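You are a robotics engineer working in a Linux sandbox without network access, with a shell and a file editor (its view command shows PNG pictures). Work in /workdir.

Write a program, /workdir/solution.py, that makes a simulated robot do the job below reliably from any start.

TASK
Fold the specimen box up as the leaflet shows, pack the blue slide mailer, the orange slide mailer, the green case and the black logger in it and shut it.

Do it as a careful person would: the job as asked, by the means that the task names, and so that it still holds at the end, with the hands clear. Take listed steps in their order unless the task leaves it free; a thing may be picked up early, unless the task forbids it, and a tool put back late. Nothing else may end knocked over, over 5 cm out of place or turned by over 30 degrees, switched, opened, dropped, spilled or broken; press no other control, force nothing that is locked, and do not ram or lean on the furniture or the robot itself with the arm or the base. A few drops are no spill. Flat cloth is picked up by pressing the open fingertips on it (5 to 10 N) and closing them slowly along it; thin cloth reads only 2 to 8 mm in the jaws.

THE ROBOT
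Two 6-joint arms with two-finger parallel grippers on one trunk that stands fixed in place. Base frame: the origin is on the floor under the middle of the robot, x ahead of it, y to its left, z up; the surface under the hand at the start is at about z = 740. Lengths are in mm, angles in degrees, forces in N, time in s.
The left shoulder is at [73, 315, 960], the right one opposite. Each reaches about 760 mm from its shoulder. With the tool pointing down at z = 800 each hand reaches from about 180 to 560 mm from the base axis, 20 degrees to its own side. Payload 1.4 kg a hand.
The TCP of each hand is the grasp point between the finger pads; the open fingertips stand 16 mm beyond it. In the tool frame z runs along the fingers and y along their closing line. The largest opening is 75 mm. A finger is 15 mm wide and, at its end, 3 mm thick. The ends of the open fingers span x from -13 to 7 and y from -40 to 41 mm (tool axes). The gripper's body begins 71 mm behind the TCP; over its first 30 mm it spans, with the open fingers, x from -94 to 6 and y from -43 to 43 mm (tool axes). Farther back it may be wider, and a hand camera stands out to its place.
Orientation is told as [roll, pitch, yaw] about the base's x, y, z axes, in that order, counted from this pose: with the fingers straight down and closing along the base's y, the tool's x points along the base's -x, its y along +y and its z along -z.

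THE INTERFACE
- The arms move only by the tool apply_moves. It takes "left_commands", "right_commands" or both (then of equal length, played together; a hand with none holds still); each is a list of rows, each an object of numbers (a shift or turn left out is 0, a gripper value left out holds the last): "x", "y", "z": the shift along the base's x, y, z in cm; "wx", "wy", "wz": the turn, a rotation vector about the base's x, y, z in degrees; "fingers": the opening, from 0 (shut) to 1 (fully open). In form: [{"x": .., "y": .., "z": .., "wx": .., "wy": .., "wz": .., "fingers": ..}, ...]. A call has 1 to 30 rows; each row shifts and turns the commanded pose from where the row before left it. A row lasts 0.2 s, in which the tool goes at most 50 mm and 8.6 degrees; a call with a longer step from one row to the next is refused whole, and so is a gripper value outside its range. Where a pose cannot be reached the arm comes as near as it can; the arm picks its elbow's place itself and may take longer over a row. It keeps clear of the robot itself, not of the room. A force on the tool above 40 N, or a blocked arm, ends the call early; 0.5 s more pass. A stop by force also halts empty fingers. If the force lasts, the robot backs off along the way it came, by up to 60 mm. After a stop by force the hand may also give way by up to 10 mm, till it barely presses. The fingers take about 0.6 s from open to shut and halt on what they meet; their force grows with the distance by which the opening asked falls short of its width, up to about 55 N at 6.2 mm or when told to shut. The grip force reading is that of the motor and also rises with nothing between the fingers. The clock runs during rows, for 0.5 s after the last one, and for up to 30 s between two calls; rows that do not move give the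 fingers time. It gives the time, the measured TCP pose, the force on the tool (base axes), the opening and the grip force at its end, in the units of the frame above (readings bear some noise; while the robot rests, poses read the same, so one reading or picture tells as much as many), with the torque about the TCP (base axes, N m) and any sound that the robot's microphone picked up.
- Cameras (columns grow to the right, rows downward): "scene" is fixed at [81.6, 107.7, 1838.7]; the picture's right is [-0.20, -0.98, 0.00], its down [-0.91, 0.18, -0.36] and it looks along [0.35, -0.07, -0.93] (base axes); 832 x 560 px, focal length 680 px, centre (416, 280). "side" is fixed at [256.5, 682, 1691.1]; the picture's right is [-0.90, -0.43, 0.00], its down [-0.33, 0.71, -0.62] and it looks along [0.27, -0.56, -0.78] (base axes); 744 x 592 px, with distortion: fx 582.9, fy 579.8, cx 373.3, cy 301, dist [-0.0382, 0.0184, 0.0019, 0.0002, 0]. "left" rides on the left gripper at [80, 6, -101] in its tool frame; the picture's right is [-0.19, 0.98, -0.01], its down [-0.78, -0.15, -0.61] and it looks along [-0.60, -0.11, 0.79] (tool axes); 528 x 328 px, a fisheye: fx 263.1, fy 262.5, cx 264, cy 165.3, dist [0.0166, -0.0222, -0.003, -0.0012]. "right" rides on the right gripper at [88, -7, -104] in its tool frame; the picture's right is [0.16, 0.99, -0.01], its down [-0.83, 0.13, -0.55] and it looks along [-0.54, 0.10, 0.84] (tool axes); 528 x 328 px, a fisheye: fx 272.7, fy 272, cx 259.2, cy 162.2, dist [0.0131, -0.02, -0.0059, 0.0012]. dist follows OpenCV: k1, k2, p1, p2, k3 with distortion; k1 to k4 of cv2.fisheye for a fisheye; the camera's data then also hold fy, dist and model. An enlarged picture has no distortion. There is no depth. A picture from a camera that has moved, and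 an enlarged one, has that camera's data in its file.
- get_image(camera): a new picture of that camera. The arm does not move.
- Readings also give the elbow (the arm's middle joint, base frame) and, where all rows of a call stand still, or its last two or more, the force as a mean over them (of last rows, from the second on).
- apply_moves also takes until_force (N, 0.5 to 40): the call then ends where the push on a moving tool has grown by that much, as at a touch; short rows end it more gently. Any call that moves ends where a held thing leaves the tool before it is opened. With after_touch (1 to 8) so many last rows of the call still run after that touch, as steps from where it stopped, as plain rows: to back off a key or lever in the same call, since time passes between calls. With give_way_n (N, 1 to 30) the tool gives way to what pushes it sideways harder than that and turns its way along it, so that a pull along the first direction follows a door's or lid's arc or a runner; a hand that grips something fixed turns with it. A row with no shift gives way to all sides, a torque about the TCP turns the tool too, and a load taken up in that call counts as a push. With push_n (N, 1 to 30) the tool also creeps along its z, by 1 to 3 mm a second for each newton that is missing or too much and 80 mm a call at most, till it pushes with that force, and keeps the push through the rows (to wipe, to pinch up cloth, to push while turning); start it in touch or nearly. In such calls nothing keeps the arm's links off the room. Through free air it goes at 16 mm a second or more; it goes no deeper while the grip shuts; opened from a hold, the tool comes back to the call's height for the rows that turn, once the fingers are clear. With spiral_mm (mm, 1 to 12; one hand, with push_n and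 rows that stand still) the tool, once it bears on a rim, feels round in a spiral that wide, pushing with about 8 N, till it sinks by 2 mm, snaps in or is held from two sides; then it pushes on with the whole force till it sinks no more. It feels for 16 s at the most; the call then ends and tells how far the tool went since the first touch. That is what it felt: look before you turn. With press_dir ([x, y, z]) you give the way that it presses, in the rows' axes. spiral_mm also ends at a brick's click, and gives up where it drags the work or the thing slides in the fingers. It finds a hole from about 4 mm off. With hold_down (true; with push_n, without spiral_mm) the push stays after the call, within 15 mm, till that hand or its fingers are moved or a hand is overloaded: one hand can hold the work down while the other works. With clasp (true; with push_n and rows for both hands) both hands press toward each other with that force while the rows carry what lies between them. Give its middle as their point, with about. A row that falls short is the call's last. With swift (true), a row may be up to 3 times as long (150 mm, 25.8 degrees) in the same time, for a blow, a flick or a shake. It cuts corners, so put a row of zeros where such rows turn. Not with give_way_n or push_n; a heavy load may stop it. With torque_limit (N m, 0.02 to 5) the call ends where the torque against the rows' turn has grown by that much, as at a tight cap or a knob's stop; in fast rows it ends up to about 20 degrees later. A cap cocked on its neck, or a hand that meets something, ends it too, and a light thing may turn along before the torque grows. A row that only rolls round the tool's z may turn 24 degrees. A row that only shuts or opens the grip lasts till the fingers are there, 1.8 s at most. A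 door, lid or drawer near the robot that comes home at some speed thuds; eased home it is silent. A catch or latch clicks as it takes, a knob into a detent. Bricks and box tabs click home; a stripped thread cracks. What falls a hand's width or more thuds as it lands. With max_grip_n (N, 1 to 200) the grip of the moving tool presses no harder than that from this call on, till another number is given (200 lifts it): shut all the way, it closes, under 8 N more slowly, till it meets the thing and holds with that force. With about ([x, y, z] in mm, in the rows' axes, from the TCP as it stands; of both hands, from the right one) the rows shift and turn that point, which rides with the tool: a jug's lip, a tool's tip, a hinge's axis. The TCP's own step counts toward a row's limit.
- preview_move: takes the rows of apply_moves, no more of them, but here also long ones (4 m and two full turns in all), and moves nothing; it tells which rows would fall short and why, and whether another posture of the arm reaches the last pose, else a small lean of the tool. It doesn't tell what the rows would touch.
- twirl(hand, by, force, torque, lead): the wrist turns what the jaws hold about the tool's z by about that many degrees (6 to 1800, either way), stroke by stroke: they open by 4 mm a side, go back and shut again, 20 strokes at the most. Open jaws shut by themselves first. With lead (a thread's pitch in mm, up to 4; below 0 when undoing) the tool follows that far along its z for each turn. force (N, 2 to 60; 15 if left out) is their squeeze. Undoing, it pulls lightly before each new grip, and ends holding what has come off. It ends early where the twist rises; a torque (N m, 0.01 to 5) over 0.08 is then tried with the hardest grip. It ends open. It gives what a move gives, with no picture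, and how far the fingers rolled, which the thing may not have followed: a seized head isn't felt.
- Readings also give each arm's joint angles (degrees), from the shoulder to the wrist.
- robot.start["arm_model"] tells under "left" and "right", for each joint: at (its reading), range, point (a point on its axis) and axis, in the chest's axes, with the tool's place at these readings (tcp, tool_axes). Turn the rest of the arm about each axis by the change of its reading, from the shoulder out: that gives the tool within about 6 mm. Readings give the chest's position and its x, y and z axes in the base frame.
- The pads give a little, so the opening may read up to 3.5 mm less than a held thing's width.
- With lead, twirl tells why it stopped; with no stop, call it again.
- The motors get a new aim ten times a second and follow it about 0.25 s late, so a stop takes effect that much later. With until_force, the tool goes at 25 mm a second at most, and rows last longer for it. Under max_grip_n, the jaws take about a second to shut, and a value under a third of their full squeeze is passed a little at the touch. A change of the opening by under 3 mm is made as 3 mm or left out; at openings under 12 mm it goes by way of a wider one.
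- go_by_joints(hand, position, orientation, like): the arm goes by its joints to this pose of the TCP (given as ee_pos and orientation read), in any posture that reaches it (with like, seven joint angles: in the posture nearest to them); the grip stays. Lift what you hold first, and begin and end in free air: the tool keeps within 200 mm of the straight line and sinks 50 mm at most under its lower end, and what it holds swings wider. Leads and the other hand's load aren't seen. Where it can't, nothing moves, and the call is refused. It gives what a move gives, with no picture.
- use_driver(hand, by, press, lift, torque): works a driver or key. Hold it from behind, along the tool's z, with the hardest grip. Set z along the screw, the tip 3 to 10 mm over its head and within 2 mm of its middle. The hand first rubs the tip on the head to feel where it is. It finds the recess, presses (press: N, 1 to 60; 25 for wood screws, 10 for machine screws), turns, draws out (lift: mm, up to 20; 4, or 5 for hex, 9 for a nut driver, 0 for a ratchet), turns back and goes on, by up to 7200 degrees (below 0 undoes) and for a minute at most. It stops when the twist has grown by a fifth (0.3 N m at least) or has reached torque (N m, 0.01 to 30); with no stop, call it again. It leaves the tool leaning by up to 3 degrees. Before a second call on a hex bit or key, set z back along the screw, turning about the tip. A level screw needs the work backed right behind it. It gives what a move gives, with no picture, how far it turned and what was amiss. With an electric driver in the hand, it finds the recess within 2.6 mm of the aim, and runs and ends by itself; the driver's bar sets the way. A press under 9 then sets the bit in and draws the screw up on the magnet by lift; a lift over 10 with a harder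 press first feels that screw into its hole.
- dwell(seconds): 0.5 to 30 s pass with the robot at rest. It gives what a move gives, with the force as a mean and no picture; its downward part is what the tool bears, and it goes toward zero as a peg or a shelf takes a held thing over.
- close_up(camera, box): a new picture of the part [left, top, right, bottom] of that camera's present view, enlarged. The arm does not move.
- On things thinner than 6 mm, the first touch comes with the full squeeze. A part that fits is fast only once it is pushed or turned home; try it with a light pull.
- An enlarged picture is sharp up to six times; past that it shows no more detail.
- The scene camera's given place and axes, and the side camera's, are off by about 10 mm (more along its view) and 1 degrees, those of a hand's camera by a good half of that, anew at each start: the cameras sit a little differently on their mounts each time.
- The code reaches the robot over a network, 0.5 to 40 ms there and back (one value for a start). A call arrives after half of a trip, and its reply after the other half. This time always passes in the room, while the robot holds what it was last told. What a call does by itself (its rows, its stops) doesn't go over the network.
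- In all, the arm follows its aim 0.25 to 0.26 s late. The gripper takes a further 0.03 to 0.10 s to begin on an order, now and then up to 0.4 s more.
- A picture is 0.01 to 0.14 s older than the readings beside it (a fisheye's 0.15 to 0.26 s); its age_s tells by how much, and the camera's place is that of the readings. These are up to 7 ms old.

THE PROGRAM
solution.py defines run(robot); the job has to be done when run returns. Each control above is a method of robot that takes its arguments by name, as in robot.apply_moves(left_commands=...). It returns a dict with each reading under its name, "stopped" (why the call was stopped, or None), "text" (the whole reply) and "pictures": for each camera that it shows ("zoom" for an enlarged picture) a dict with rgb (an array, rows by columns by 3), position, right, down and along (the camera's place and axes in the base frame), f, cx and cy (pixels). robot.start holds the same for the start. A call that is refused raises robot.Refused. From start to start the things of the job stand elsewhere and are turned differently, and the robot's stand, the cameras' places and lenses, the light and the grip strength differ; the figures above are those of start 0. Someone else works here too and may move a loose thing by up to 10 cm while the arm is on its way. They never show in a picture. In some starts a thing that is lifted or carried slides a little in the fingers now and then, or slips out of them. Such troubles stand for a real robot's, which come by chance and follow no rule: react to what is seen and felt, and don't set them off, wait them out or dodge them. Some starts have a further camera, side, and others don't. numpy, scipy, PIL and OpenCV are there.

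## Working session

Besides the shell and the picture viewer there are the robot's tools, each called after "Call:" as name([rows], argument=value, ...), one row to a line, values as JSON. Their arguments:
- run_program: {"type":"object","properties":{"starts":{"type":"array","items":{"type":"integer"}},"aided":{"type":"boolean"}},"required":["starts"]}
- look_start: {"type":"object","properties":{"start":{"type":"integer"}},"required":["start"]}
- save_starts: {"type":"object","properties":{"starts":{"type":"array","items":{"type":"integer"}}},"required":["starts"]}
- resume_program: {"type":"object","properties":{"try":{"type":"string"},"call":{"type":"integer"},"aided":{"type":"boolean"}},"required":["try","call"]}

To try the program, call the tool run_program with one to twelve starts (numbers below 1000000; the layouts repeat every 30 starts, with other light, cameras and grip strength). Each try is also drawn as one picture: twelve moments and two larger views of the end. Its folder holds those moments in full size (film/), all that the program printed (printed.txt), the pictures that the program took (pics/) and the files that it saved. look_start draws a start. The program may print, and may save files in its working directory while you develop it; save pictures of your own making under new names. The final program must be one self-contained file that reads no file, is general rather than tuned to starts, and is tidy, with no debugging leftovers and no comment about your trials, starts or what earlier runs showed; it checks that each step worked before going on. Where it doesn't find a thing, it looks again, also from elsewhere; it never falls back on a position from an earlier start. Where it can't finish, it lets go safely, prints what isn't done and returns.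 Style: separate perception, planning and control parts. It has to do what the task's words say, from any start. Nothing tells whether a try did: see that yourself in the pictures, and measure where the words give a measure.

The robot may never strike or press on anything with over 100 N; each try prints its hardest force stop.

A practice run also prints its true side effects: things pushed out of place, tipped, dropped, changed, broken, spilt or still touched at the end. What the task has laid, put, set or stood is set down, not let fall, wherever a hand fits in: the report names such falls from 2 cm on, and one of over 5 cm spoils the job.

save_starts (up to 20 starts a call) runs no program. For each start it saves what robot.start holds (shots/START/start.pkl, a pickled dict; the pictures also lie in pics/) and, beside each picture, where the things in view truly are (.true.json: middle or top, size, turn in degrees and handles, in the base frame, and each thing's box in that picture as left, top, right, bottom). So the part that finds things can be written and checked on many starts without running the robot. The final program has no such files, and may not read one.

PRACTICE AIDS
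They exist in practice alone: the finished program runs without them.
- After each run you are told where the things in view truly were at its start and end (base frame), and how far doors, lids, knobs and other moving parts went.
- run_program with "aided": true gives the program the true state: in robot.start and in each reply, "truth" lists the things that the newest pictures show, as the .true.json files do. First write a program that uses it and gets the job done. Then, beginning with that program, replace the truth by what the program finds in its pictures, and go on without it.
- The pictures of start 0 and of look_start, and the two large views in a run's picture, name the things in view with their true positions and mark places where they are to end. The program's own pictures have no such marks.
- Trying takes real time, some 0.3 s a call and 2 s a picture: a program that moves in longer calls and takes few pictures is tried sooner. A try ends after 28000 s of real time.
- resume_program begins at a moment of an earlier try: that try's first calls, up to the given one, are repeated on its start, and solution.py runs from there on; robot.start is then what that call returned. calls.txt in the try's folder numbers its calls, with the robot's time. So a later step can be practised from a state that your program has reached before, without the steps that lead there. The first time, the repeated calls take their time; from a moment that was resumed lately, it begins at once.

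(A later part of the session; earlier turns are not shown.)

```bash
cd /workdir; cat src/b1_views.py src/f1_eyes.py
```

```text
# ======================================================================================
# Perception: pictures, and the box's edges in them
# ======================================================================================

DIRECTIONS = 16                                 # edge directions that are told apart
FULL_CONTRAST = 0.09                            # step in log brightness per pixel that counts as a sure edge


class View:
    """A picture and the camera that took it."""

    def __init__(self, picture):
        self.R = rot(turn_of(np.stack([picture['right'], picture['down'], picture['along']], 1)))
        self.t = np.array(picture['position'], float)
        self.focal = vec(picture['f'], picture.get('fy', picture['f']))
        self.centre = vec(picture['cx'], picture['cy']) - 0.5
        self.fisheye = picture['dist'] if picture.get('model') == 'fisheye' else None
        self.rgb = np.asarray(picture['rgb'], np.float32)
        self.light = cv2.GaussianBlur(np.log(self.rgb @ np.float32([0.2, 0.4, 0.4]) + 25), (0, 0), 0.8)
        self.free = np.pad(np.ones(np.subtract(self.light.shape, 6), np.uint8), 3)      # 0 where nothing is seen
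        self._edge_maps = {}

    def placed(self, R, t):
        view = copy.copy(self)
        view.R, view.t = R, t
        return view

    def nudged(self, turn, shift=0.0, about=None):
        about, R = self.t if about is None else about, rot(turn)
        return self.placed(R @ self.R, about + R @ (self.t - about) + shift)

    def project(self, points):
        local = (points - self.t) @ self.R
        if self.fisheye is None:
            return local[..., :2] / np.maximum(local[..., 2:], 1) * self.focal + self.centre
        radius = np.hypot(local[..., :1], local[..., 1:2]) + 1e-9
        angle = np.minimum(np.arctan2(radius, local[..., 2:]), 1.45)
        bent = angle * np.polyval([*self.fisheye[::-1], 1], angle ** 2)
        return local[..., :2] / radius * bent * self.focal + self.centre

    def scale(self, points):
        """Pixels per mm."""
        return self.focal[0] / np.linalg.norm(points - self.t, axis=-1)

    def cells(self, pixels):
        """Rows and columns; what lies outside the picture falls on its rim."""
        rows, columns = self.free.shape
        return (np.clip(pixels[..., 1] + 0.5, 0, rows - 1).astype(int), np.clip(pixels[..., 0] + 0.5, 0, columns - 1).astype(int))

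    def sees(self, points):
        return self.free[self.cells(self.project(points))] > 0

    def hide(self, posture):
        """Blanks out an arm."""
        centres, radii = posture.balls(whole=True)
        ahead = (centres - self.t) @ self.R[:, 2] > np.maximum(0.3 * np.linalg.norm(centres - self.t, axis=1), 1.6 * radii + 12)
        centres, radii = centres[ahead], radii[ahead]
        margin = 7 if self.fisheye is None else 4
        for (x, y), radius in zip(self.project(centres), (radii + margin) * self.scale(centres)):
            cv2.circle(self.free, (int(x), int(y)), int(radius) + 1, 0, -1)
        for finger in np.split(posture.fingers, 2):
            if ((finger - self.t) @ self.R[:, 2]).min() > 30:
                cv2.fillConvexPoly(self.free, cv2.convexHull(self.project(finger).astype(np.int32)), 0)

    def colours(self, points):
        """The colours at a grid of points."""
        pixels = self.project(points).astype(np.float32)
        return cv2.remap(self.rgb, pixels[..., 0], pixels[..., 1], cv2.INTER_LINEAR)

    def edge_maps(self, slack):
        """For each direction, how sure it is that an edge with its dark side on the right runs within `slack` pixels."""
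        slack = max(1, int(round(slack)))
        if slack not in self._edge_maps:
            gx, gy = (cv2.Sobel(self.light, cv2.CV_32F, *order, scale=1 / 8 / FULL_CONTRAST) * self.free for order in ((1, 0), (0, 1)))
            maps = []
            for angle in np.arange(DIRECTIONS) * 360 / DIRECTIONS:
                c, s = float(cos(angle)), float(sin(angle))
                fall = s * gx - c * gy
                sure = np.clip(np.abs(fall) - 1.5 * np.abs(c * gx + s * gy) - 0.1, 0, 1) * np.where(fall > 0, 1, 0.5).astype(np.float32)
                maps.append(cv2.blur(cv2.dilate(sure, np.ones((slack | 1,) * 2, np.uint8)), (slack + 1 | 1,) * 2))
            self._edge_maps[slack] = np.array(maps)
        return self._edge_maps[slack]

    def support(self, points, tangents, slack):
        """How well edges in these places (the last but one axis runs over them) agree with the picture."""
        if not points.shape[-2]:
            return np.zeros(points.shape[:-2])
        pixels = self.project(points)
        run = self.project(points + tangents) - pixels
        direction = np.rint(np.arctan2(run[..., 1], run[..., 0]) * (DIRECTIONS / 2 / np.pi)).astype(int) % DIRECTIONS
        cells = self.cells(pixels)
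        return ((self.edge_maps(slack)[(direction, *cells)] - 0.25) * self.free[cells]).sum(-1)


def sample_edges(spacing=5.0):
    """Points along all cuts and creases: panel, flat point, way out of the panel, and crease (-1 for a cut)."""
    samples = []
    for index, (name, panel) in enumerate(PANELS.items()):
        sense = np.sign(cv2.contourArea(panel.outline.astype(np.float32), oriented=True))
        loops = [(panel.outline, sense)] + [(slot, s) for slot, s in zip(SLOTS, (1, -1)) if name == 'base']
        joined = [other for other in PANELS if PANELS[other].parent == name or other == name != 'base']
        for loop, sense in loops:
            for a, b in zip(loop, np.roll(loop, -1, 0)):
                length = np.linalg.norm(b - a)
                out = sense * cross(vec(*b - a, 0), W) / length
                for k in np.linspace(2.5, length - 2.5, int(length / spacing)) / length:
                    point = vec(*a + k * (b - a), 0)
                    creases = [PANEL_NAMES.index(other) for other in joined
                               if abs((point - PANELS[other].hinge) @ PANELS[other].out) < 0.3]
                    samples.append((index, point, out, creases[0] if creases else -1))
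    return [np.array(column) for column in zip(*samples)]


PANEL_NAMES = list(PANELS)
PANEL_LOW, PANEL_HIGH = (np.array([pick(panel.outline, 0) for panel in PANELS.values()]) for pick in (np.min, np.max))
EDGE_PANEL, EDGE_POINT, EDGE_OUT, EDGE_CREASE = sample_edges()


class Edges:
    """The edges of the box that a view shows. Their tangents have the darker side on the right."""

    def __init__(self, box, view):
        R, t = box.frames()
        eyes = np.einsum('kji,kj->ki', R, view.t - t)                   # the camera in each panel's flat coordinates
        ray = eyes[EDGE_PANEL] - EDGE_POINT
        ray /= np.linalg.norm(ray, axis=1, keepdims=True)
        face = np.where(ray[:, 2:] > 0, 1, -1)
        bend = np.where(EDGE_CREASE < 0, 0, np.array(list(box.angles.values()))[EDGE_CREASE])
        corner = EDGE_POINT + face * CARD * (W - np.tan(np.radians(np.clip(bend, -90, 90) / 2))[:, None] * EDGE_OUT)
        shows = (EDGE_CREASE < 0) | (np.abs(bend) > 25)
        end_on = (EDGE_CREASE < 0) & ((ray * EDGE_OUT).sum(1) > 0.75)   # both rims of these cuts show
        run = np.linalg.det(box.R) * face * np.cross(W, EDGE_OUT)
        self.panel = np.r_[EDGE_PANEL[shows], EDGE_PANEL[end_on]]
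        self.flat = np.r_[corner[shows], (EDGE_POINT - face * CARD * W)[end_on]]
        points = self.points(box)
        keep = view.sees(points)
        local = (points[None, keep] - t[:, None]) @ R
        share = local[..., 2] / (local[..., 2] - eyes[:, None, 2] + 1e-9)
        hit = local[..., :2] + share[..., None] * (eyes[:, None, :2] - local[..., :2])
        inside = ((hit > PANEL_LOW[:, None] + 0.5) & (hit < PANEL_HIGH[:, None] - 0.5)).all(-1)
        own = np.arange(len(R))[:, None] == self.panel[keep]
        keep[keep] = ~(inside & (share > 0) & (share < 1) & ~own).any(0)
        self.panel, self.flat = self.panel[keep], self.flat[keep]
        self.where = points[keep]
        self.tangents = np.einsum('nij,nj->ni', R[self.panel], np.r_[run[shows], -run[end_on]][keep])

    def points(self, box):
        R, t = box.frames()
        return np.einsum('nij,nj->ni', R[self.panel], self.flat) + t[self.panel]

    def match(self, view, reach):
        """Looks across every edge, up to `reach` mm, for the likeliest step in brightness."""
        pixels, scale = view.project(self.where), view.scale(self.where)
        run = view.project(self.where + self.tangents) - pixels
        self.normals = run[:, ::-1] * (-1, 1) / (np.linalg.norm(run, axis=1, keepdims=True) + 1e-9)
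        span = np.clip(reach * scale, 1.5, 30)[:, None]
        offsets = np.arange(-np.ceil(span.max(initial=1)) - 1, np.ceil(span.max(initial=1)) + 1.1, 0.5)
        line = pixels[:, None] + offsets[:, None] * self.normals[:, None]
        light = map_coordinates(view.light, [line[..., 1], line[..., 0]], order=1, mode='nearest')
        fall = (light[:, :-2] - light[:, 2:]) / FULL_CONTRAST
        step = np.abs(np.diff(np.exp(light), axis=1))
        step = step[:, 1:] + step[:, :-1]
        before, here, after, offsets = step[:, :-2], step[:, 1:-1], step[:, 2:], offsets[2:-2]
        sure = (np.sqrt(np.minimum(np.abs(fall), 2)) * np.where(fall > 0, 1, 0.5) * (np.abs(fall) > 0.2))[:, 1:-1]
        sure *= (here > before) & (here >= after) & (view.free[view.cells(line[:, 2:-2])] > 0) & (np.abs(offsets) <= span)
        best = np.arange(len(sure)), np.argmax(sure * (1 - 0.5 * (offsets / span) ** 2), axis=1)
        between = 0.25 * (before - after)[best] / np.minimum((before - 2 * here + after)[best], -1e-6)
        self.found = pixels + (offsets[best[1]] + np.clip(between, -0.5, 0.5))[:, None] * self.normals
        self.sure, self.noise = np.minimum(sure[best], 1), np.hypot(0.35, 0.3 * scale)
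        self.spread = np.maximum(span[:, 0] / 5 / self.noise, 1.2)
        return self

    def misses(self, box, view):
        """Distances to the matched steps, in units of their noise."""
        return ((view.project(self.points(box)) - self.found) * self.normals).sum(1) / self.noise


Fit = namedtuple('Fit', 'box views edges agree information')


def fit_edges(model, doubts, reaches):
    """Lays the box's edges on those of the pictures.

    `model` makes the box and the views from unknowns that are expected within `doubts` of zero.
    """
    x, doubts = np.zeros(len(doubts)), np.asarray(doubts, float)
    for reach in reaches:
        box, views = model(x)
        edges = [Edges(box, view).match(view, reach) for view in views]

        def misses(values):
            state, cameras = model(values)
            return np.concatenate([e.misses(state, view) for e, view in zip(edges, cameras)])

        sure, spread = (np.concatenate([getattr(e, name) for e in edges]) for name in ('sure', 'spread'))
        miss = misses(x)
        slopes = np.stack([(misses(x + 0.02 * step) - miss) / 0.02 for step in np.eye(len(x))], 1)
        step = np.zeros(len(x))
        for width in (4, 2, 1, 1, 1, 1):
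            weights = 0.1 * sure / (1 + ((miss + slopes @ step) / (width * spread)) ** 2) ** 1.5
            information = slopes.T @ (slopes * weights[:, None])
            step = -np.linalg.solve(information + np.diag(doubts ** -2), slopes.T @ (weights * miss) + x / doubts ** 2)
        x += step
    return Fit(*model(x), edges, sure * (np.abs(misses(x)) < 2.5), information)


def search_pose(box, views, shift, turn, step):
    """The pose on the table, within a shift and a turn of the given one, that the pictures support best."""
    shifts = grid((shift, step), (shift, step), (0, 1))
    seen = [Edges(box, view) for view in views]
    radius = max(np.linalg.norm(e.where - box.t, axis=1).max(initial=100) for e in seen)
    best, most = box, -np.inf
    for (angle,) in grid((turn, np.degrees(1.4 * step / radius))):
        R, support = rot(angle * W), 0
        for view, e in zip(views, seen):
            some = slice(None, None, 1 + len(e.where) * len(shifts) // 150000)
            points = (e.where[some] - box.t) @ R.T + box.t + shifts[:, None]
            support = support + some.step * view.support(points, e.tangents[some] @ R.T, 1.5 * step * view.scale(box.t))
        if support.max() > most:
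            best, most = box.moved(shifts[support.argmax()], angle * W), support.max()
    return best, most


def locate_camera(view, box, turn, shift):
    """The true pose of a camera that sees the box, if it is within about a turn and a shift of the given one."""
    edges = Edges(box, view)
    if turn > 1.5:
        turns = grid(*[(turn, 1.5)] * 3)
        undo = np.array([rot(t) for t in turns])
        support = view.support((edges.where - view.t)[::3] @ undo + view.t, edges.tangents[::3] @ undo, 0.04 * view.focal[0])
        view = view.nudged(turns[support.argmax()])
    return fit_edges(lambda x: (box, [view.nudged(x[:3], x[3:], box.t)]), [turn] * 3 + [shift] * 3, (16, 16, 10, 10, 6, 4, 2.5))


def branch(name):
    """A panel and all that hang on it."""
    return [name] + [other for child in PANELS if PANELS[child].parent == name for other in branch(child)]


def search_fold(box, views, seen, name, span):
    """The angle of one crease, within a span of the given one, that the pictures support best."""
    panel, turns = PANELS[name], grid((span, 1.5))[:, 0]
    hinge, axis = box.point(panel.hinge, name), cross(box.way(panel.out, name), box.way(W, name))
    swings = np.array([rot(turn * axis).T for turn in turns])
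    support = -3 * (turns / span) ** 2
    for view, e in zip(views, seen):
        some = np.isin(e.panel, [PANEL_NAMES.index(other) for other in branch(name)])
        points = (e.points(box)[some] - hinge) @ swings + hinge
        support += view.support(points, e.tangents[some] @ swings, 3 * view.scale(box.t))
    return box.folded({name: box.angles[name] + turns[support.argmax()]})


def search_any_fold(box, views, name):
    """Like `search_fold`, for a crease of which nothing is known."""
    def support(state):
        return sum(view.support(e.where, e.tangents, 4.5 * view.scale(box.t)) for view in views for e in [Edges(state, view)])

    best = max((box.folded({name: angle}) for angle in range(-8, 122, 4)), key=support)
    return best if support(best) > support(box) + 3 else box


def fit_box(box, views, doubts):
    """Fits the pose and the doubted angles. The first view is trusted; the others may be a little off."""
    def model(x):
        angles, nudges = x[6:6 + len(doubts)], x[6 + len(doubts):].reshape(-1, 6)
        state = box.moved(x[:3], x[3:6]).folded({name: box.angles[name] + a for name, a in zip(doubts, angles)})
        return state, views[:1] + [view.nudged(n[:3], n[3:]) for view, n in zip(views[1:], nudges)]

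    return fit_edges(model, [4, 4, 0.4, 0.3, 0.3, 2, *doubts.values()] + [0.4, 0.4, 0.4, 1.5, 1.5, 1.5] * len(views[1:]), (6, 4, 3, 2))


def agreement(fit, names=PANELS):
    """How many points on the edges of these panels are in sight, and what share of them was found."""
    some = np.isin(np.concatenate([e.panel for e in fit.edges]), [PANEL_NAMES.index(name) for name in names])
    return some.sum(), fit.agree[some].sum() / max(some.sum(), 1)


def merit(fit):
    return (fit.agree - 0.35).sum()


def fit_folds(box, views, doubts):
    seen = [Edges(box, view) for view in views]
    for name in 2 * [name for name in doubts if doubts[name] > 3]:
        box = search_fold(box, views, seen, name, 2 * doubts[name])
    fit = fit_box(box, views, doubts)
    lost = [name for name in doubts for count, share in [agreement(fit, [name])] if doubts[name] > 3 and count > 8 and share < 0.25]
    box = fit.box
    for name in lost:
        box = search_any_fold(box, fit.views, name)
    return fit if box is fit.box else fit_box(box, views, doubts)


def track(box, views, doubts):
    """The state of the box near an expected one; `doubts` tells how far each angle may be off."""
    return max((fit_folds(start, views, doubts) for start in (box, search_pose(box, views[:1], 20, 5, 2.5)[0])), key=merit)


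Sighting = namedtuple('Sighting', 'hand read told found')       # a hand camera's view as told, and as found from the box


def calibrate(box, sightings):
    """The errors of both arms, and the shift and turn that bring the box to where it truly is."""
    doubts = np.r_[20, 20, 20, 1.5, Kinematics.DOUBTS, Kinematics.DOUBTS]

    def unpack(x):
        x = x * doubts
        return {hand: Kinematics(hand, errors) for hand, errors in zip(HANDS, np.split(x[4:], 2))}, x[:3], x[3] * W

    def misses(x):
        models, shift, turn = unpack(x)
        rows = []
        for hand, read, told, found in sightings:
            R, t = models[hand].camera(read, told)
            found, ahead = found.nudged(turn, shift, box.t), np.linalg.norm(box.t - found.t) * 0.6 * W
            rows += [(found.t + found.R @ ahead - t - R @ ahead) / 0.5, turn_of(found.R @ R.T) / 0.12]
        rows = np.concatenate(rows)
        return np.r_[3 * np.arcsinh(rows / 3), x]

    return unpack(least_squares(misses, np.zeros(len(doubts)), ftol=1e-3).x)
class Eyes:
    """Takes pictures and keeps what is known of the room up to date."""

    def __init__(self, arms, room):
        self.arms, self.room = arms, room
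        self.told = {camera: View(arms.reply['pictures'][camera]) for camera in ('scene', *HANDS)}
        self.told_at = {hand: read_pose(arms.reply, hand) for hand in HANDS}
        self.scene = self.told['scene']         # the scene camera, placed where it truly is
        self.locked = set()                     # panels that can no longer turn
        self.bare = np.zeros((0, 3))            # places where the table was seen to be empty

    def whole_view(self, camera):
        """Where a camera now is and looks, without a new picture."""
        if camera == 'scene':
            return self.scene
        (p0, R0), (p, R), view = self.told_at[camera], read_pose(self.arms.reply, camera), self.told[camera]
        return self.corrected(camera, view.placed(R @ R0.T @ view.R, p + R @ R0.T @ (view.t - p0)))

    def corrected(self, camera, view):
        if camera == 'scene':
            return view.placed(self.scene.R @ self.told['scene'].R.T @ view.R, self.scene.t)
        return view.placed(*self.arms.arm[camera].model.camera(read_pose(self.arms.reply, camera), view))

    def take(self, camera, points=None):
        """A picture with its camera as told, enlarged to these points if they fill only part of it."""
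        whole, frame = self.whole_view(camera), None
        if points is not None:
            size = whole.free.shape[::-1]
            pixels = np.clip(whole.project(points), 0, size)
            if 30 < np.ptp(pixels, axis=0).min() and np.ptp(pixels, axis=0).max() < (size[0] if camera == 'scene' else 270):
                frame = [int(x) for x in (*pixels.min(0), *pixels.max(0))]
        reply = self.arms.call('close_up', camera=camera, box=frame) if frame else self.arms.call('get_image', camera=camera)
        return View(reply['pictures']['zoom' if frame else camera])

    def unmasked(self, camera, told):
        view = self.corrected(camera, told)
        for posture in self.arms.postures():
            view.hide(posture)
        return view

    def look(self, camera, points=None, margin=30):
        around = None if points is None else (points[:, None] + margin * np.array([U, -U, V, -V])).reshape(-1, 3)
        return self.unmasked(camera, self.take(camera, around))

    def table_colour(self, view, around):
        room, points = self.room, around * vec(1, 1, 0) + self.room.table * W + grid((150, 8), (250, 8), (0, 1))
        keep = view.sees(points) & (room.box.distances(points) > 12)
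        return commonest_colour(view, points[keep & (room.inside_edge(points) > 0) if room.edge else keep])

    def find_blank(self):
        """Looks for the flat blank, which shows how the scene camera truly stands to the table. Tells whether it is found."""
        view = self.look('scene')
        guesses = (search_pose(Box(rot(yaw * W), vec(450, 70, self.room.table + CARD)), [view], 270, 90, 12)[0] for yaw in (0, 180))
        box = max((search_pose(guess, [view], 20, 4, 4) for guess in guesses), key=lambda found: found[1])[0]
        view = self.look('scene', box.all_corners())
        box = fit_edges(lambda x: (box.moved(x[:3], x[3] * W), [view]), [20, 20, 20, 5], (10, 6, 4, 3)).box
        fit = locate_camera(view, box, 1, 8)
        if agreement(fit)[1] < 0.55:
            return False
        self.scene = self.scene.placed(fit.views[0].R @ view.R.T @ self.scene.R, fit.views[0].t)
        self.room.box, self.room.table = Box(box.R * vec(np.sign(box.R[1, 1]), 1, 1), box.t), box.t[2] - CARD
        return True

    def sight_blank(self, hand, turn, shift):
        """Where the blank shows a hand's camera to be; None if it is not seen well."""
        told = self.take(hand)
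        fit = locate_camera(self.unmasked(hand, told), self.room.box, turn, shift)
        count, share = agreement(fit)
        return Sighting(hand, read_pose(self.arms.reply, hand), told, fit.views[0]) if count > 60 and share > 0.72 else None

    def calibrate(self, sightings):
        """Corrects the arms, and moves the box, the scene camera and the sightings to where they truly are."""
        room, middle = self.room, self.room.box.t
        models, shift, turn = calibrate(room.box, sightings)
        for hand, model in models.items():
            self.arms.arm[hand].remodel(model)
        self.scene, room.box, room.table = self.scene.nudged(turn, shift, middle), room.box.moved(shift, turn), room.table + shift[2]
        return [s._replace(found=s.found.nudged(turn, shift, middle)) for s in sightings]

    def survey(self):
        """Finds the table's edge, the leaflet, the items and the free places."""
        room, view = self.room, self.look('scene')
        top = TopView(view, self.table_colour(view, room.box.t + 100 * U), vec(520, 80, room.table), (420, 740), 2.0)
        room.edge = find_table_edge(top, room.box)
        self.bare = top.points[::8, ::8][cv2.blur(top.bare, (55, 55))[::8, ::8] > 0.93]
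        leaflet = find_leaflet(top, room.box)
        if leaflet:
            room.blocks['leaflet'] = leaflet
        self.find_items(ITEM_SIZES, view)

    def find_items(self, names, view, near=None):
        """Looks for items on all the table, or near a point of their floor, and in the tray. Returns the names of those found."""
        def on_table(points):
            leaflet = room.blocks.get('leaflet')
            return (room.inside_edge(points) > -5) & (leaflet is None or leaflet.distances(points) > 5)

        room, found = self.room, []
        around, half = (vec(500, 60, room.table), (340, 680)) if near is None else (near, (30, 30))
        table = self.table_colour(view, room.box.t + 100 * U if near is None else near)
        for name in names:
            item = None if table is None else find_item(view, table, name, around, half, on_table if near is None else None)
            item = item or self.find_in_tray(name, view)
            if item:
                room.blocks[name] = item
                found.append(name)
        return found

    def find_in_tray(self, name, view):
        """An item's pose in the finished tray, or None. The match is rough, so an expected pose that agrees with it is kept."""
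        rough, match = spot_in_tray(view, name, self.room.box) if self.locked else (None, 0)
        if match < 0.28:
            return None
        expected = self.room.blocks.get(name, rough)
        shift, turn = expected.way_to(rough)
        return expected if np.linalg.norm(shift) < 6 and abs(turn) < 14 else rough

    def check_item(self, name, cameras):
        """Whether one of these cameras sees an item about where it is thought to be."""
        item = self.room.blocks[name]
        return any(self.find_items([name], self.look(camera, item.skin(), 55), item.middle - item.half[2] * W) for camera in cameras)

    def see(self, *worked, or_else=()):
        """Finds the box's pose and folds anew, near the expected state or one of some others.

        The creases that were just worked may be far from where they are expected.
        """
        room = self.room
        doubts = {name: 15 if name in worked else 3 for name in PANEL_NAMES[1:]
                  if name not in self.locked and (name in worked or room.box.angles[name])}
        guesses = [box.laid_on(room.table) for box in (room.box, *or_else)]
        for _ in range(2):
            corners = np.vstack([box.all_corners() for box in guesses])
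            cameras = ['scene'] + [hand for hand in HANDS if self.whole_view(hand).sees(corners).mean() > 0.25]
            views = [self.look(camera, corners) for camera in cameras]
            fit = max((track(box, views, doubts) for box in guesses), key=merit)
            self.note('see', views, doubts, fit)
            if agreement(fit)[1] > 0.42:
                room.box = fit.box.laid_on(room.table).folded({name: 0 for name in PANELS if abs(fit.box.angles[name]) < 6})
                return
            view = self.look('scene', corners, 130)
            guesses = [search_pose(box, [view], 130, 45, 7)[0] for box in guesses]
        raise Trouble('the box is not seen as expected')

    def check_box(self):
        """Makes sure that the box is still where it was last seen."""
        box = self.room.box
        fit = track(box, [self.look('scene', box.all_corners())], {})
        (count, share), (shift, turn) = agreement(fit), box.way_to(fit.box)
        self.note('check', count, share, fit)
        if count > 80 and (share < 0.35 or np.linalg.norm(shift) > 10 or abs(turn) > 5):
            raise Trouble('the box has moved')
```

```bash
cd /workdir; cat src/d2_plans.py src/h_packing.py src/f2_hands.py
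```

```text
# ======================================================================================
# Planning: looking, dragging the blank, moving the items
# ======================================================================================

# Way of the lean, lean, way of the camera, height, and how much nearer than the middle of the picture the hand is.
OUTLOOKS = [(0, 5, 0, 170, 60), (0, 15, 45, 65, 0), (0, 25, 90, 80, 0), (0, 50, 95, 150, 0), (-70, 35, 20, 70, 40),
            (-60, 30, -70, 70, 40), (0, 25, -80, 70, 0), (0, 50, -95, 150, 0), (60, 50, -50, 130, 60),
            (60, 25, -40, 65, 100), (70, 40, 0, 70, 0), (50, 25, 50, 65, 120)]
# Where each item goes in the box: u, v and the turn of its length from u.
BERTHS = {'green case': (-47, 32, 0), 'black logger': (-47, -25, 90),
          'blue slide mailer': (29, 33, 0), 'orange slide mailer': (26, -22, 0)}
WORK_X = 395                                    # how far ahead both hands reach all of the box best
Transfer = namedtuple('Transfer', 'hand pick put width opening place')
Pull = namedtuple('Pull', 'hand pick place')


def fits(model, aim, opening, room, things=(), gap=3.0):
    """Whether an arm can stand at an aim, clear of the robot, the table and these things."""
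    q, reach = model.inverse(aim)
    if reach < 5:
        return False
    posture = Posture(model.forward(q), opening)
    return (posture.gap_to_level(room.table, fingers=False) > 10 and posture.gap_to(PLATE, False) > 26
            and all(posture.gap_to(thing) > gap for thing in things))


def outlooks(model, room):
    """Widely different poses from which a hand's camera sees the flat blank."""
    target, side = room.box.point(34 * V), SIDE[model.hand]
    inward = unit((shoulder(model.hand) - target) * vec(1, 1, 0))
    for way, lean, camera, height, nearer in OUTLOOKS:
        R = tool_axes(leaning(-W, rot(-side * way * W) @ inward, lean), rot(-side * camera * W) @ inward)
        sight = R @ vec(-0.57, 0, 0.82)
        for shift in sorted(range(-175, 101, 25), key=abs):
            x, y, _ = target + (nearer + shift) * inward - min(height / max(-sight[2], 0.1), 130) * sight
            aim = Aim.of(vec(min(x, 470), y, room.table + height), R)
            if fits(model, aim.shifted(-30 * W), FULL_OPENING, room) and fits(model, aim, FULL_OPENING, room, room.blocks.values(), 30):
                yield aim
                break


def working_pose(room):
    """Where the box is folded: across the robot's front, with the lid to the side that it is nearer to."""
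    side = np.sign(room.box.R[1, 1]) or 1.0
    home = Box(np.diag([1.0, side, 1.0]), vec(WORK_X, 0, room.table + CARD))
    short = vec(25, 38, 25) - room.inside_edge(home.point(np.outer((-165, 0, 200), V)))
    return home.moved(max(0, *short) * U)


def lifting_pose(room, home):
    """Where the blank's near edge is lifted: clearly past the table's edge, or with room for a finger on the table."""
    inside = room.inside_edge(home.point(NEAR_EDGE))
    return home.moved((min(-12 - inside, 0) if inside < 8 else max(24 - inside, 0)) * U)


def on_the_way(box, shift, turn, count=4):
    return [box.moved(k * shift, k * turn * W) for k in np.linspace(0, 1, count + 1)]


def drag_strokes(room, box, goal):
    """Shifts and turns that bring the blank nearer to a pose, keeping it on the table and off the leaflet; the best first."""
    def margins(state):
        leaflet = room.blocks.get('leaflet')
        gap = np.inf if leaflet is None else min(leaflet.distances(state.all_corners()).min(), state.distances(leaflet.skin()).min())
        return np.minimum(vec(gap, room.inside_edge(state.point(55 * V))), (12, 28))

    def left(stroke):
        return np.hypot(np.linalg.norm(shift - stroke[0]), 4 * (turn - stroke[1]))

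    shift, turn = box.way_to(goal)
    stride = shift * min(1, 110 / (np.linalg.norm(shift) + 1e-9))
    strokes = [(stride * (x, y, 0) + aside * U, t * np.clip(turn, -28, 28))
               for x in (1, 0.5, 0) for y in (1, 0) for t in (1, 0.5, 0) for aside in (0, -30, 30)]
    safe = [stroke for stroke in sorted(strokes, key=left) if left(stroke) < left((0, 0)) - 3
            and all((margins(state) > margins(box) - 2).all() for state in on_the_way(box, *stroke, 2)[1:])]
    return safe + strokes[:1]


def drag_spots(room, models, states):
    """For each hand, a flat point at which it can press on the blank all along these states; None if there are none."""
    spots = [vec(u, v, CARD) for u in (-60, 10, 70, 115) for v in (-160, -110, -40, 40, 110, 200, 260) if u < 90 or abs(v) < 120]
    options = {}
    for hand, model in models.items():
        paths = ((spot, [touching(hand, state.point(spot)) for state in states[::len(states) - 1]]) for spot in spots)
        options[hand] = [(spot, [Posture(model.forward(model.inverse(aim)[0]), 0) for aim in path]) for spot, path in paths
                         if all(room.inside_edge(aim.point()) > 22 and aim.R[2, 2] < -cos(38)
                                and fits(model, aim, 0, room, room.blocks.values(), 8) for aim in path)]

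    def awkwardness(pair):
        a, b = pair[0][0], pair[1][0]
        return abs(np.linalg.norm(a - b) - 310) + 0.5 * np.linalg.norm((a + b) / 2 - 45 * V) + 0.2 * (abs(a[0]) + abs(b[0]))

    for pair in sorted(((a, b) for a in options['left'] for b in options['right']), key=awkwardness):
        if all(a.gap_to_arm(b) > 35 for a, b in zip(pair[0][1], pair[1][1])):
            return {hand: spot for hand, (spot, _) in zip(HANDS, pair)}
    return None


def swept_space(room, home):
    """All that the blank and the hands take up of the table on the way to the working pose and at work."""
    box, swept = room.box, [Block(home.point(vec(0, 50, 0)), vec(165, 280, 20), home.R)]
    for _ in range(8):
        swept += on_the_way(box, *drag_strokes(room, box, home)[0])[1:]
        box, (shift, turn) = swept[-1], swept[-1].way_to(home)
        if np.linalg.norm(shift) < 10 and abs(turn) < 3:
            break
    return swept + on_the_way(home, 0 * U, 24 * home.R[1, 1])


def parking_places(room, name, swept, bare):
    """Poses for an item on the bare table, out of the way and in easy reach; the nearest first."""
    item = room.blocks[name]
    points = bare + item.half[2] * W
    outward = (points - np.where(points[:, 1:2] > 0, shoulder('left'), shoulder('right'))) * vec(1, 1, 0)
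    reach = np.linalg.norm(outward, axis=1)
    clear = np.min([thing.distances(points) - 78 for thing in swept] + [room.inside_edge(points) - 60, 600 - reach]
                   + [block.distances(points) - 65 for other, block in room.blocks.items() if other != name], axis=0)
    cost = np.linalg.norm(points - item.middle, axis=1) + 3 * np.maximum(np.abs(reach - 400) - 70, 0)
    return [Block(points[k], item.half, rot((heading(outward[k]) + turn) * W))
            for k in np.argsort(np.where(clear > 0, cost, np.inf))[:min(90, (clear > 0).sum()):3] for turn in (0, 90)]


def clear_of_walls(box, item):
    """How far an item in the box is from where the wings and the flap come down, and from the back."""
    u, v, _ = box.local(item.skin()).T
    return vec(81 - np.abs(u).max(), v.min() + 60, 73 - v.max())


def berths(room, name):
    """Poses for an item in the box, clear of the walls and of what is in it; its own berth first."""
    def cost(place):
        gaps = [*clear_of_walls(room.box, place), *(place.gap(block) for other, block in room.blocks.items() if other != name)]
        return np.linalg.norm(place.middle - own) + 40 * abs(place.R[:, 0] @ crosswise) + 30 * np.maximum(5 - np.array(gaps), 0).sum()

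    half, (u, v, turn) = room.blocks[name].half, BERTHS[name]
    own, yaw = room.box.point(vec(u, v, CARD + half[2])), heading(room.box.way(U)) + turn
    crosswise = rot(yaw * W)[:, 1]
    shifts = [shift for shift in grid((120, 6), (90, 6), (0, 1)) if abs(u + shift[0]) < 60 and abs(v + shift[1]) < 50]
    return sorted((Block(own + room.box.way(shift), half, rot((yaw + more) * W)) for shift in shifts for more in (0, 90)), key=cost)[:40]


def item_grips(item):
    """Aims that have an item between the pads, with its width there; the most upright first."""
    for lean in (0, 12, -12, 22, -22, 30, 37, -30):
        for length, width in ((0, 1), (1, 0)):
            for way in (item.R[:, length], -item.R[:, length]):
                if 2 * item.half[width] < FULL_OPENING - 13:
                    aim = Aim.of(item.middle + 3 * W, tool_axes(leaning(-W, way, lean), way), vec(-3, 0, 9))
                    lowest = min(aim.point(TIP + x * U)[2] for x in (-6, 6))
                    yield aim.shifted((item.middle[2] - item.half[2] + 3.5 - lowest) * W), 2 * item.half[width]


def plan_transfer(room, models, name, places):
    """A hand and a grip that take an item to the first of these places that they can; None if there are none."""
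    def can(hand, aim, opening, gap):
        return (fits(models[hand], aim, opening, room, things, gap) and fits(models[hand], aim.shifted(4 * W), opening, room, [room.box], 2)
                and fits(models[hand], aim.shifted(75 * W), opening, room, things + [room.box]))

    item, things = room.blocks[name], [block for other, block in room.blocks.items() if other != name]
    hands = sorted(HANDS, key=lambda hand: np.linalg.norm(item.middle - shoulder(hand)))
    picks = []
    for aim, width in item_grips(item):
        for hand in hands:
            openings = (min(width + spare, FULL_OPENING) for spare in (28, 18, 10))
            picks += [(hand, aim, width, opening) for opening in openings if can(hand, aim, opening, 3)][:1]
    for place in places:
        for hand, aim, width, opening in picks:
            for R in (place.R @ item.R.T, place.R @ rot(180 * W) @ item.R.T):
                put = aim._replace(p=place.middle + R @ (aim.p - item.middle), R=R @ aim.R)
                if can(hand, put, width + 8, 0):
                    return Transfer(hand, aim, put, width, opening, place)
    return None


def plan_pull(room, models, name):
    """A hand, and its fingertips' way, to drag an item to where it can be gripped; None if there is none."""
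    item, things = room.blocks[name], [room.box] + [block for other, block in room.blocks.items() if other != name]
    hand = min(HANDS, key=lambda hand: np.linalg.norm(item.middle - shoulder(hand)))
    inward = (vec(max(440, room.edge[0][0] + 110), 340 * SIDE[hand], 0) - item.middle) * vec(1, 1, 0)
    most = np.clip(np.linalg.norm(inward) - 60, 60, 200)
    pulls = sorted(((share * most, turn) for share in (1, 0.7, 0.45, 0.25) for (turn,) in grid((75, 15))), key=lambda p: -p[0] * cos(p[1]))
    for length, turn in pulls:
        states = [item._replace(middle=item.middle + k * rot(turn * W) @ unit(inward)) for k in np.r_[0, steps(0, length, 15)]]
        points = [state.middle + item.half[2] * W for state in states]
        gaps = np.array([[thing.distances(state.skin()).min() for thing in things] + [room.inside_edge(state.skin()).min()] for state in states])
        if (gaps > np.minimum(gaps[0] - 2, 16)).all() and all(fits(models[hand], touching(hand, p), 0, room, things) for p in points):
            return Pull(hand, touching(hand, points[0]), states[-1])
    return None


def adapted(plan, old, new):
    """The plan for an item that is found a little off its expected pose; None if it is far off."""
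    shift, turn = old.way_to(new)
    if np.linalg.norm(shift) > 10 or abs(turn) > 10:
        return None
    R = rot(turn * W) if isinstance(plan, Transfer) else np.eye(3)
    return plan._replace(pick=plan.pick._replace(p=new.middle + R @ (plan.pick.p - old.middle), R=R @ plan.pick.R))
# ======================================================================================
# The job: the items
# ======================================================================================

ITEM_GRIP_FORCE = 18
OVER_THE_WALLS = 75 * W


class OutOfReach(Trouble):
    """No hand can get at an item."""


class Packer:
    """Moves the items out of the blank's way, and later into the box."""

    def __init__(self, hands):
        self.hands, self.arms, self.room, self.eyes = hands, hands.arms, hands.room, hands.eyes
        self.packed, self.tries = set(), Counter()

    def find(self, name):
        """Looks for an item from above, then with the arms out of the way, then with the hands' cameras."""
        def seen_by(camera):
            return self.eyes.find_items([name], self.eyes.look(camera))

        if seen_by('scene'):
            return
        self.hands.park(*HANDS, wide=True)
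        if seen_by('scene') or name in self.room.blocks and self.eyes.check_item(name, ['scene']):
            return
        for hand in HANDS:
            for y in (520, 330, 140, -20):
                with suppress(Trouble):
                    self.hands.travel(hand, touching(hand, vec(360, y * SIDE[hand], self.room.table + 170)))
                    if seen_by(hand):
                        return
            self.hands.park(hand, wide=True)
        raise Trouble(f'the {name} is not seen')

    def bring(self, name, places):
        """Moves an item to one of some places, or else to where it can be gripped better. Tells whether it has arrived."""
        def planned():
            models = self.arms.models()
            direct = plan_transfer(room, models, name, places(name))
            plan = (direct or plan_transfer(room, models, name, parking_places(room, name, [room.box], self.eyes.bare))
                    or plan_pull(room, models, name))
            if plan is None:
                raise OutOfReach(f'no hand can take the {name}')
            return plan, plan is direct

        room = self.room
        self.find(name)
        for _ in range(4):
            (plan, arrives), expected = planned(), room.blocks[name]
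            self.hands.park(HANDS[plan.hand == 'left'], wide=True)
            self.hands.travel(plan.hand, plan.pick.shifted(55 * W), FULL_OPENING)
            if not self.eyes.check_item(name, (plan.hand, 'scene')):
                self.find(name)
            plan = adapted(plan, expected, room.blocks[name])
            if plan:
                (self.transfer if isinstance(plan, Transfer) else self.pull)(name, plan)
                return arrives
        raise Trouble(f'the {name} does not stay in its place')

    def pull(self, name, plan):
        """Drags an item nearer with the fingertips on its top."""
        hand, start, end = plan.hand, plan.pick.point(TIP + 6 * U), plan.place.middle + plan.place.half[2] * W
        path = [touching(hand, start + k * (end - start), 2.5 * unit(end - start) - 5 * W) for k in steps(0, 1, 0.1)]
        self.arms.move({hand: [plan.pick.shifted(40 * W)]}, {hand: 0}, rest=3)
        self.arms.move({hand: [plan.pick.shifted(5 * W), plan.pick.pushing(-5 * W), *path]}, speed=60, rest=2)
        self.hands.lift_off(hand, height=60)
        self.room.blocks[name] = plan.place
        self.eyes.note('pulled', plan.place.middle, 120)

    def transfer(self, name, plan):
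        arms, hand, item = self.arms, plan.hand, self.room.blocks.pop(name)
        arms.move({hand: [plan.pick.shifted(35 * W)]}, {hand: plan.opening}, rest=2)
        arms.move({hand: [plan.pick]}, speed=45)
        arms.grip(hand, 0, rest=7, max_grip_n=ITEM_GRIP_FORCE)
        self.eyes.note('gripped', item.middle, 120)
        try:
            if abs(arms.width(hand) - plan.width) > 11:
                raise Trouble(f'the {hand} hand missed the {name}')
            arms.arm[hand].load = (item.skin() - plan.pick.p) @ plan.pick.R
            arms.move({hand: [plan.pick.shifted(36 * W)]}, speed=60)
            self.hands.travel(hand, plan.put.shifted(OVER_THE_WALLS if self.room.box.distances(plan.place.middle) < 25 else 36 * W))
            if arms.width(hand) < 10:
                raise Trouble(f'the {name} slipped out of the fingers')
            self.set_down(hand, plan.put)
            item = plan.place
        except Trouble:
            if len(arms.arm[hand].load) and arms.width(hand) > 10:
                self.hands.travel(hand, plan.pick.shifted(36 * W))
                self.set_down(hand, plan.pick)
            raise
        finally:
            self.room.blocks[name] = item

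    def set_down(self, hand, aim):
        arms = self.arms
        arms.move({hand: [aim.shifted(25 * W)]}, speed=70)
        arms.move({hand: [aim.pushing(-1.0 * W)]}, speed=35, rest=2)
        self.eyes.note('set down', aim.p, 120)
        arms.arm[hand].load = np.zeros((0, 3))
        arms.grip(hand, min(arms.width(hand) + 9, FULL_OPENING), rest=3, max_grip_n=200)
        arms.move({hand: [aim.shifted(20 * W), aim.shifted(OVER_THE_WALLS)]}, speed=70)

    def in_the_way(self, swept):
        items = {name: block for name, block in self.room.blocks.items() if name in ITEM_SIZES}
        return [name for name, item in items.items() if min(thing.distances(item.skin()).min() for thing in swept) < 14]

    def clear_the_way(self, swept):
        for name in sorted(self.in_the_way(swept), key=lambda name: self.room.blocks[name].middle[0]):
            self.bring(name, lambda name: parking_places(self.room, name, swept, self.eyes.bare))

    def is_inside(self, name):
        return name in self.room.blocks and clear_of_walls(self.room.box, self.room.blocks[name]).min() > -4

    def is_packed(self, name):
        return name in self.packed

    def pack(self, name):
        """Brings an item to one of its best berths, less choosy with each try, and looks whether it lies there."""
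        self.tries[name] += 1
        if self.bring(name, lambda name: berths(self.room, name)[:6 * self.tries[name]]):
            hand = min(HANDS, key=lambda hand: np.linalg.norm(self.arms.aim(hand).p - self.room.box.t))
            self.arms.grip(hand, FULL_OPENING)
            if not self.eyes.check_item(name, (hand, 'scene')):
                self.find(name)
            if self.is_inside(name):
                self.packed.add(name)
class Hands:
    """The basic acts of the two hands on the box."""

    def __init__(self, eyes):
        self.arms, self.room, self.eyes = eyes.arms, eyes.room, eyes
        self.grips = {}                         # hand: its grip on the box

    def travel(self, hand, aim, opening=None):
        """Through free air to an aim."""
        arm, other = self.arms.arm[hand], self.arms.arm[HANDS[hand == 'left']].posture()
        opening = arm.opening if opening is None else opening
        goal, reach = arm.model.inverse(aim)
        if np.abs(goal - arm.q).max() < 0.05 and opening == arm.opening:
            return
        path = free_path(arm.model, arm.q, goal, lambda q: self.room.gaps(arm.posture(q, max(opening, arm.opening)), other)) if reach >= 0 else None
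        if path is None:
            raise Trouble(f'the {hand} hand has no way to {aim.point().round()}')
        self.arms.relax(hand)
        self.arms.move({hand: [arm.model.aim(q) for q in path]}, {hand: opening}, speed=140 if len(arm.load) else 220, turning=45)

    def approach(self, hand, aim, opening):
        """Like `travel`, to an aim near the box, which may have been moved meanwhile if no hand holds it."""
        self.travel(hand, aim, opening)
        if not self.grips:
            self.eyes.check_box()

    def park(self, *hands, wide=False):
        for hand in hands:
            if hand in self.grips:
                self.release(hand)
            self.travel(hand, parked(hand, wide), FULL_OPENING)

    def let_go(self):
        """Takes all force off, opens the fingers and withdraws both hands."""
        arms = self.arms
        for hand in HANDS:
            arms.relax(hand)
            opening = min(max(arms.arm[hand].opening, arms.width(hand) + 24), FULL_OPENING)
            for act in (lambda: arms.move({hand: [arms.where(hand)]}, speed=50),
                        lambda: arms.grip(hand, opening if arms.width(hand) > 1 else 0, max_grip_n=200)):
                with suppress(Trouble):
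                    act()
            arms.arm[hand].load = np.zeros((0, 3))
        self.grips.clear()
        for hand in HANDS:
            with suppress(Trouble):
                if arms.arm[hand].posture().gap_to(self.room.box) < 15:
                    arms.move({hand: [arms.aim(hand).backed(40)]}, speed=60)
        for hand in 2 * HANDS:
            with suppress(Trouble):
                self.park(hand)

    def press(self, hand, aim, force):
        """Sets the shut fingertips down and presses."""
        self.approach(hand, aim.shifted(45 * W), 0)
        self.arms.move({hand: [aim.shifted(6 * W), aim.pushing(-force * W)]}, speed=60)

    def lift_off(self, *hands, height=50):
        self.arms.relax(*hands)
        eased = {hand: self.arms.aim(hand).pushing(0 * W) for hand in hands}
        self.arms.move({hand: [aim, aim.shifted(height * W)] for hand, aim in eased.items()})

    def pinch(self, hand, grip, folded=None, opening=FULL_OPENING, standoff=50):
        """Takes a panel between the fingers. With `folded`, shutting them also brings the box to that state."""
        box = self.room.box
        folded = box if folded is None else folded
        aim = grip.on(folded)
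        across, panel = aim.R[:, 1], PANELS[grip.panel]
        outward = PANELS[panel.parent].out if grip.panel.endswith(' ear') else panel.out
        edge = grip.point + ((panel.outline @ outward[:2]).max() - grip.point @ outward) * outward
        swing = box.point(edge, grip.panel) - folded.point(edge, grip.panel)
        room = max(opening / 2 - 11, 0)
        around = aim.shifted(swing - np.clip(swing @ across, -room, room) * across)
        self.approach(hand, around.backed(standoff), opening)
        self.arms.move({hand: [around]}, speed=70)
        self.arms.move({hand: [around.blend(aim, k) for k in steps(0, 1, 0.2)]}, {hand: opening * steps(1, 0, 0.2)}, rest=4)
        if self.arms.width(hand) < 0.8:
            raise Trouble(f'the {hand} hand missed the {grip.panel}')
        dragged = (self.arms.where(hand).point() - aim.point()) @ folded.frame(grip.panel)[0]
        self.grips[hand], self.room.box = grip._replace(point=grip.point + dragged * vec(1, 1, 0)), folded

    def carry(self, boxes, **pace):
        """Brings the box through these states with the hands that hold it."""
        self.arms.move({hand: [grip.on(box) for box in boxes] for hand, grip in self.grips.items()}, **pace)
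        self.room.box = boxes[-1]
        if min(map(self.arms.width, self.grips)) < 0.5:
            raise Trouble('the card slipped out of the fingers')

    def slide(self, pose):
        """Slides the held box over the table."""
        self.carry(on_the_way(self.room.box, *self.room.box.way_to(pose), 5)[1:], speed=70)

    def fold(self, angles):
        """Turns creases to these angles by a pinched panel."""
        box = self.room.box
        turns = {name: angle - box.angles[name] for name, angle in angles.items()}
        parts = steps(0, 1, 6 / max(6, *map(abs, turns.values())))
        self.carry([box.folded({name: box.angles[name] + k * turn for name, turn in turns.items()}) for k in parts])

    def crease(self, name, angle, seconds):
        """Holds a pinched panel folded too far, so that it keeps the fold, and eases it back."""
        self.fold({name: angle})
        self.arms.wait(seconds)
        self.fold({name: springs_back_to(angle, seconds)})

    def release(self, hand, opening=30, standoff=55):
        del self.grips[hand]
        self.arms.grip(hand, opening, rest=3)
        self.arms.move({hand: [self.arms.aim(hand).backed(standoff)]})
```

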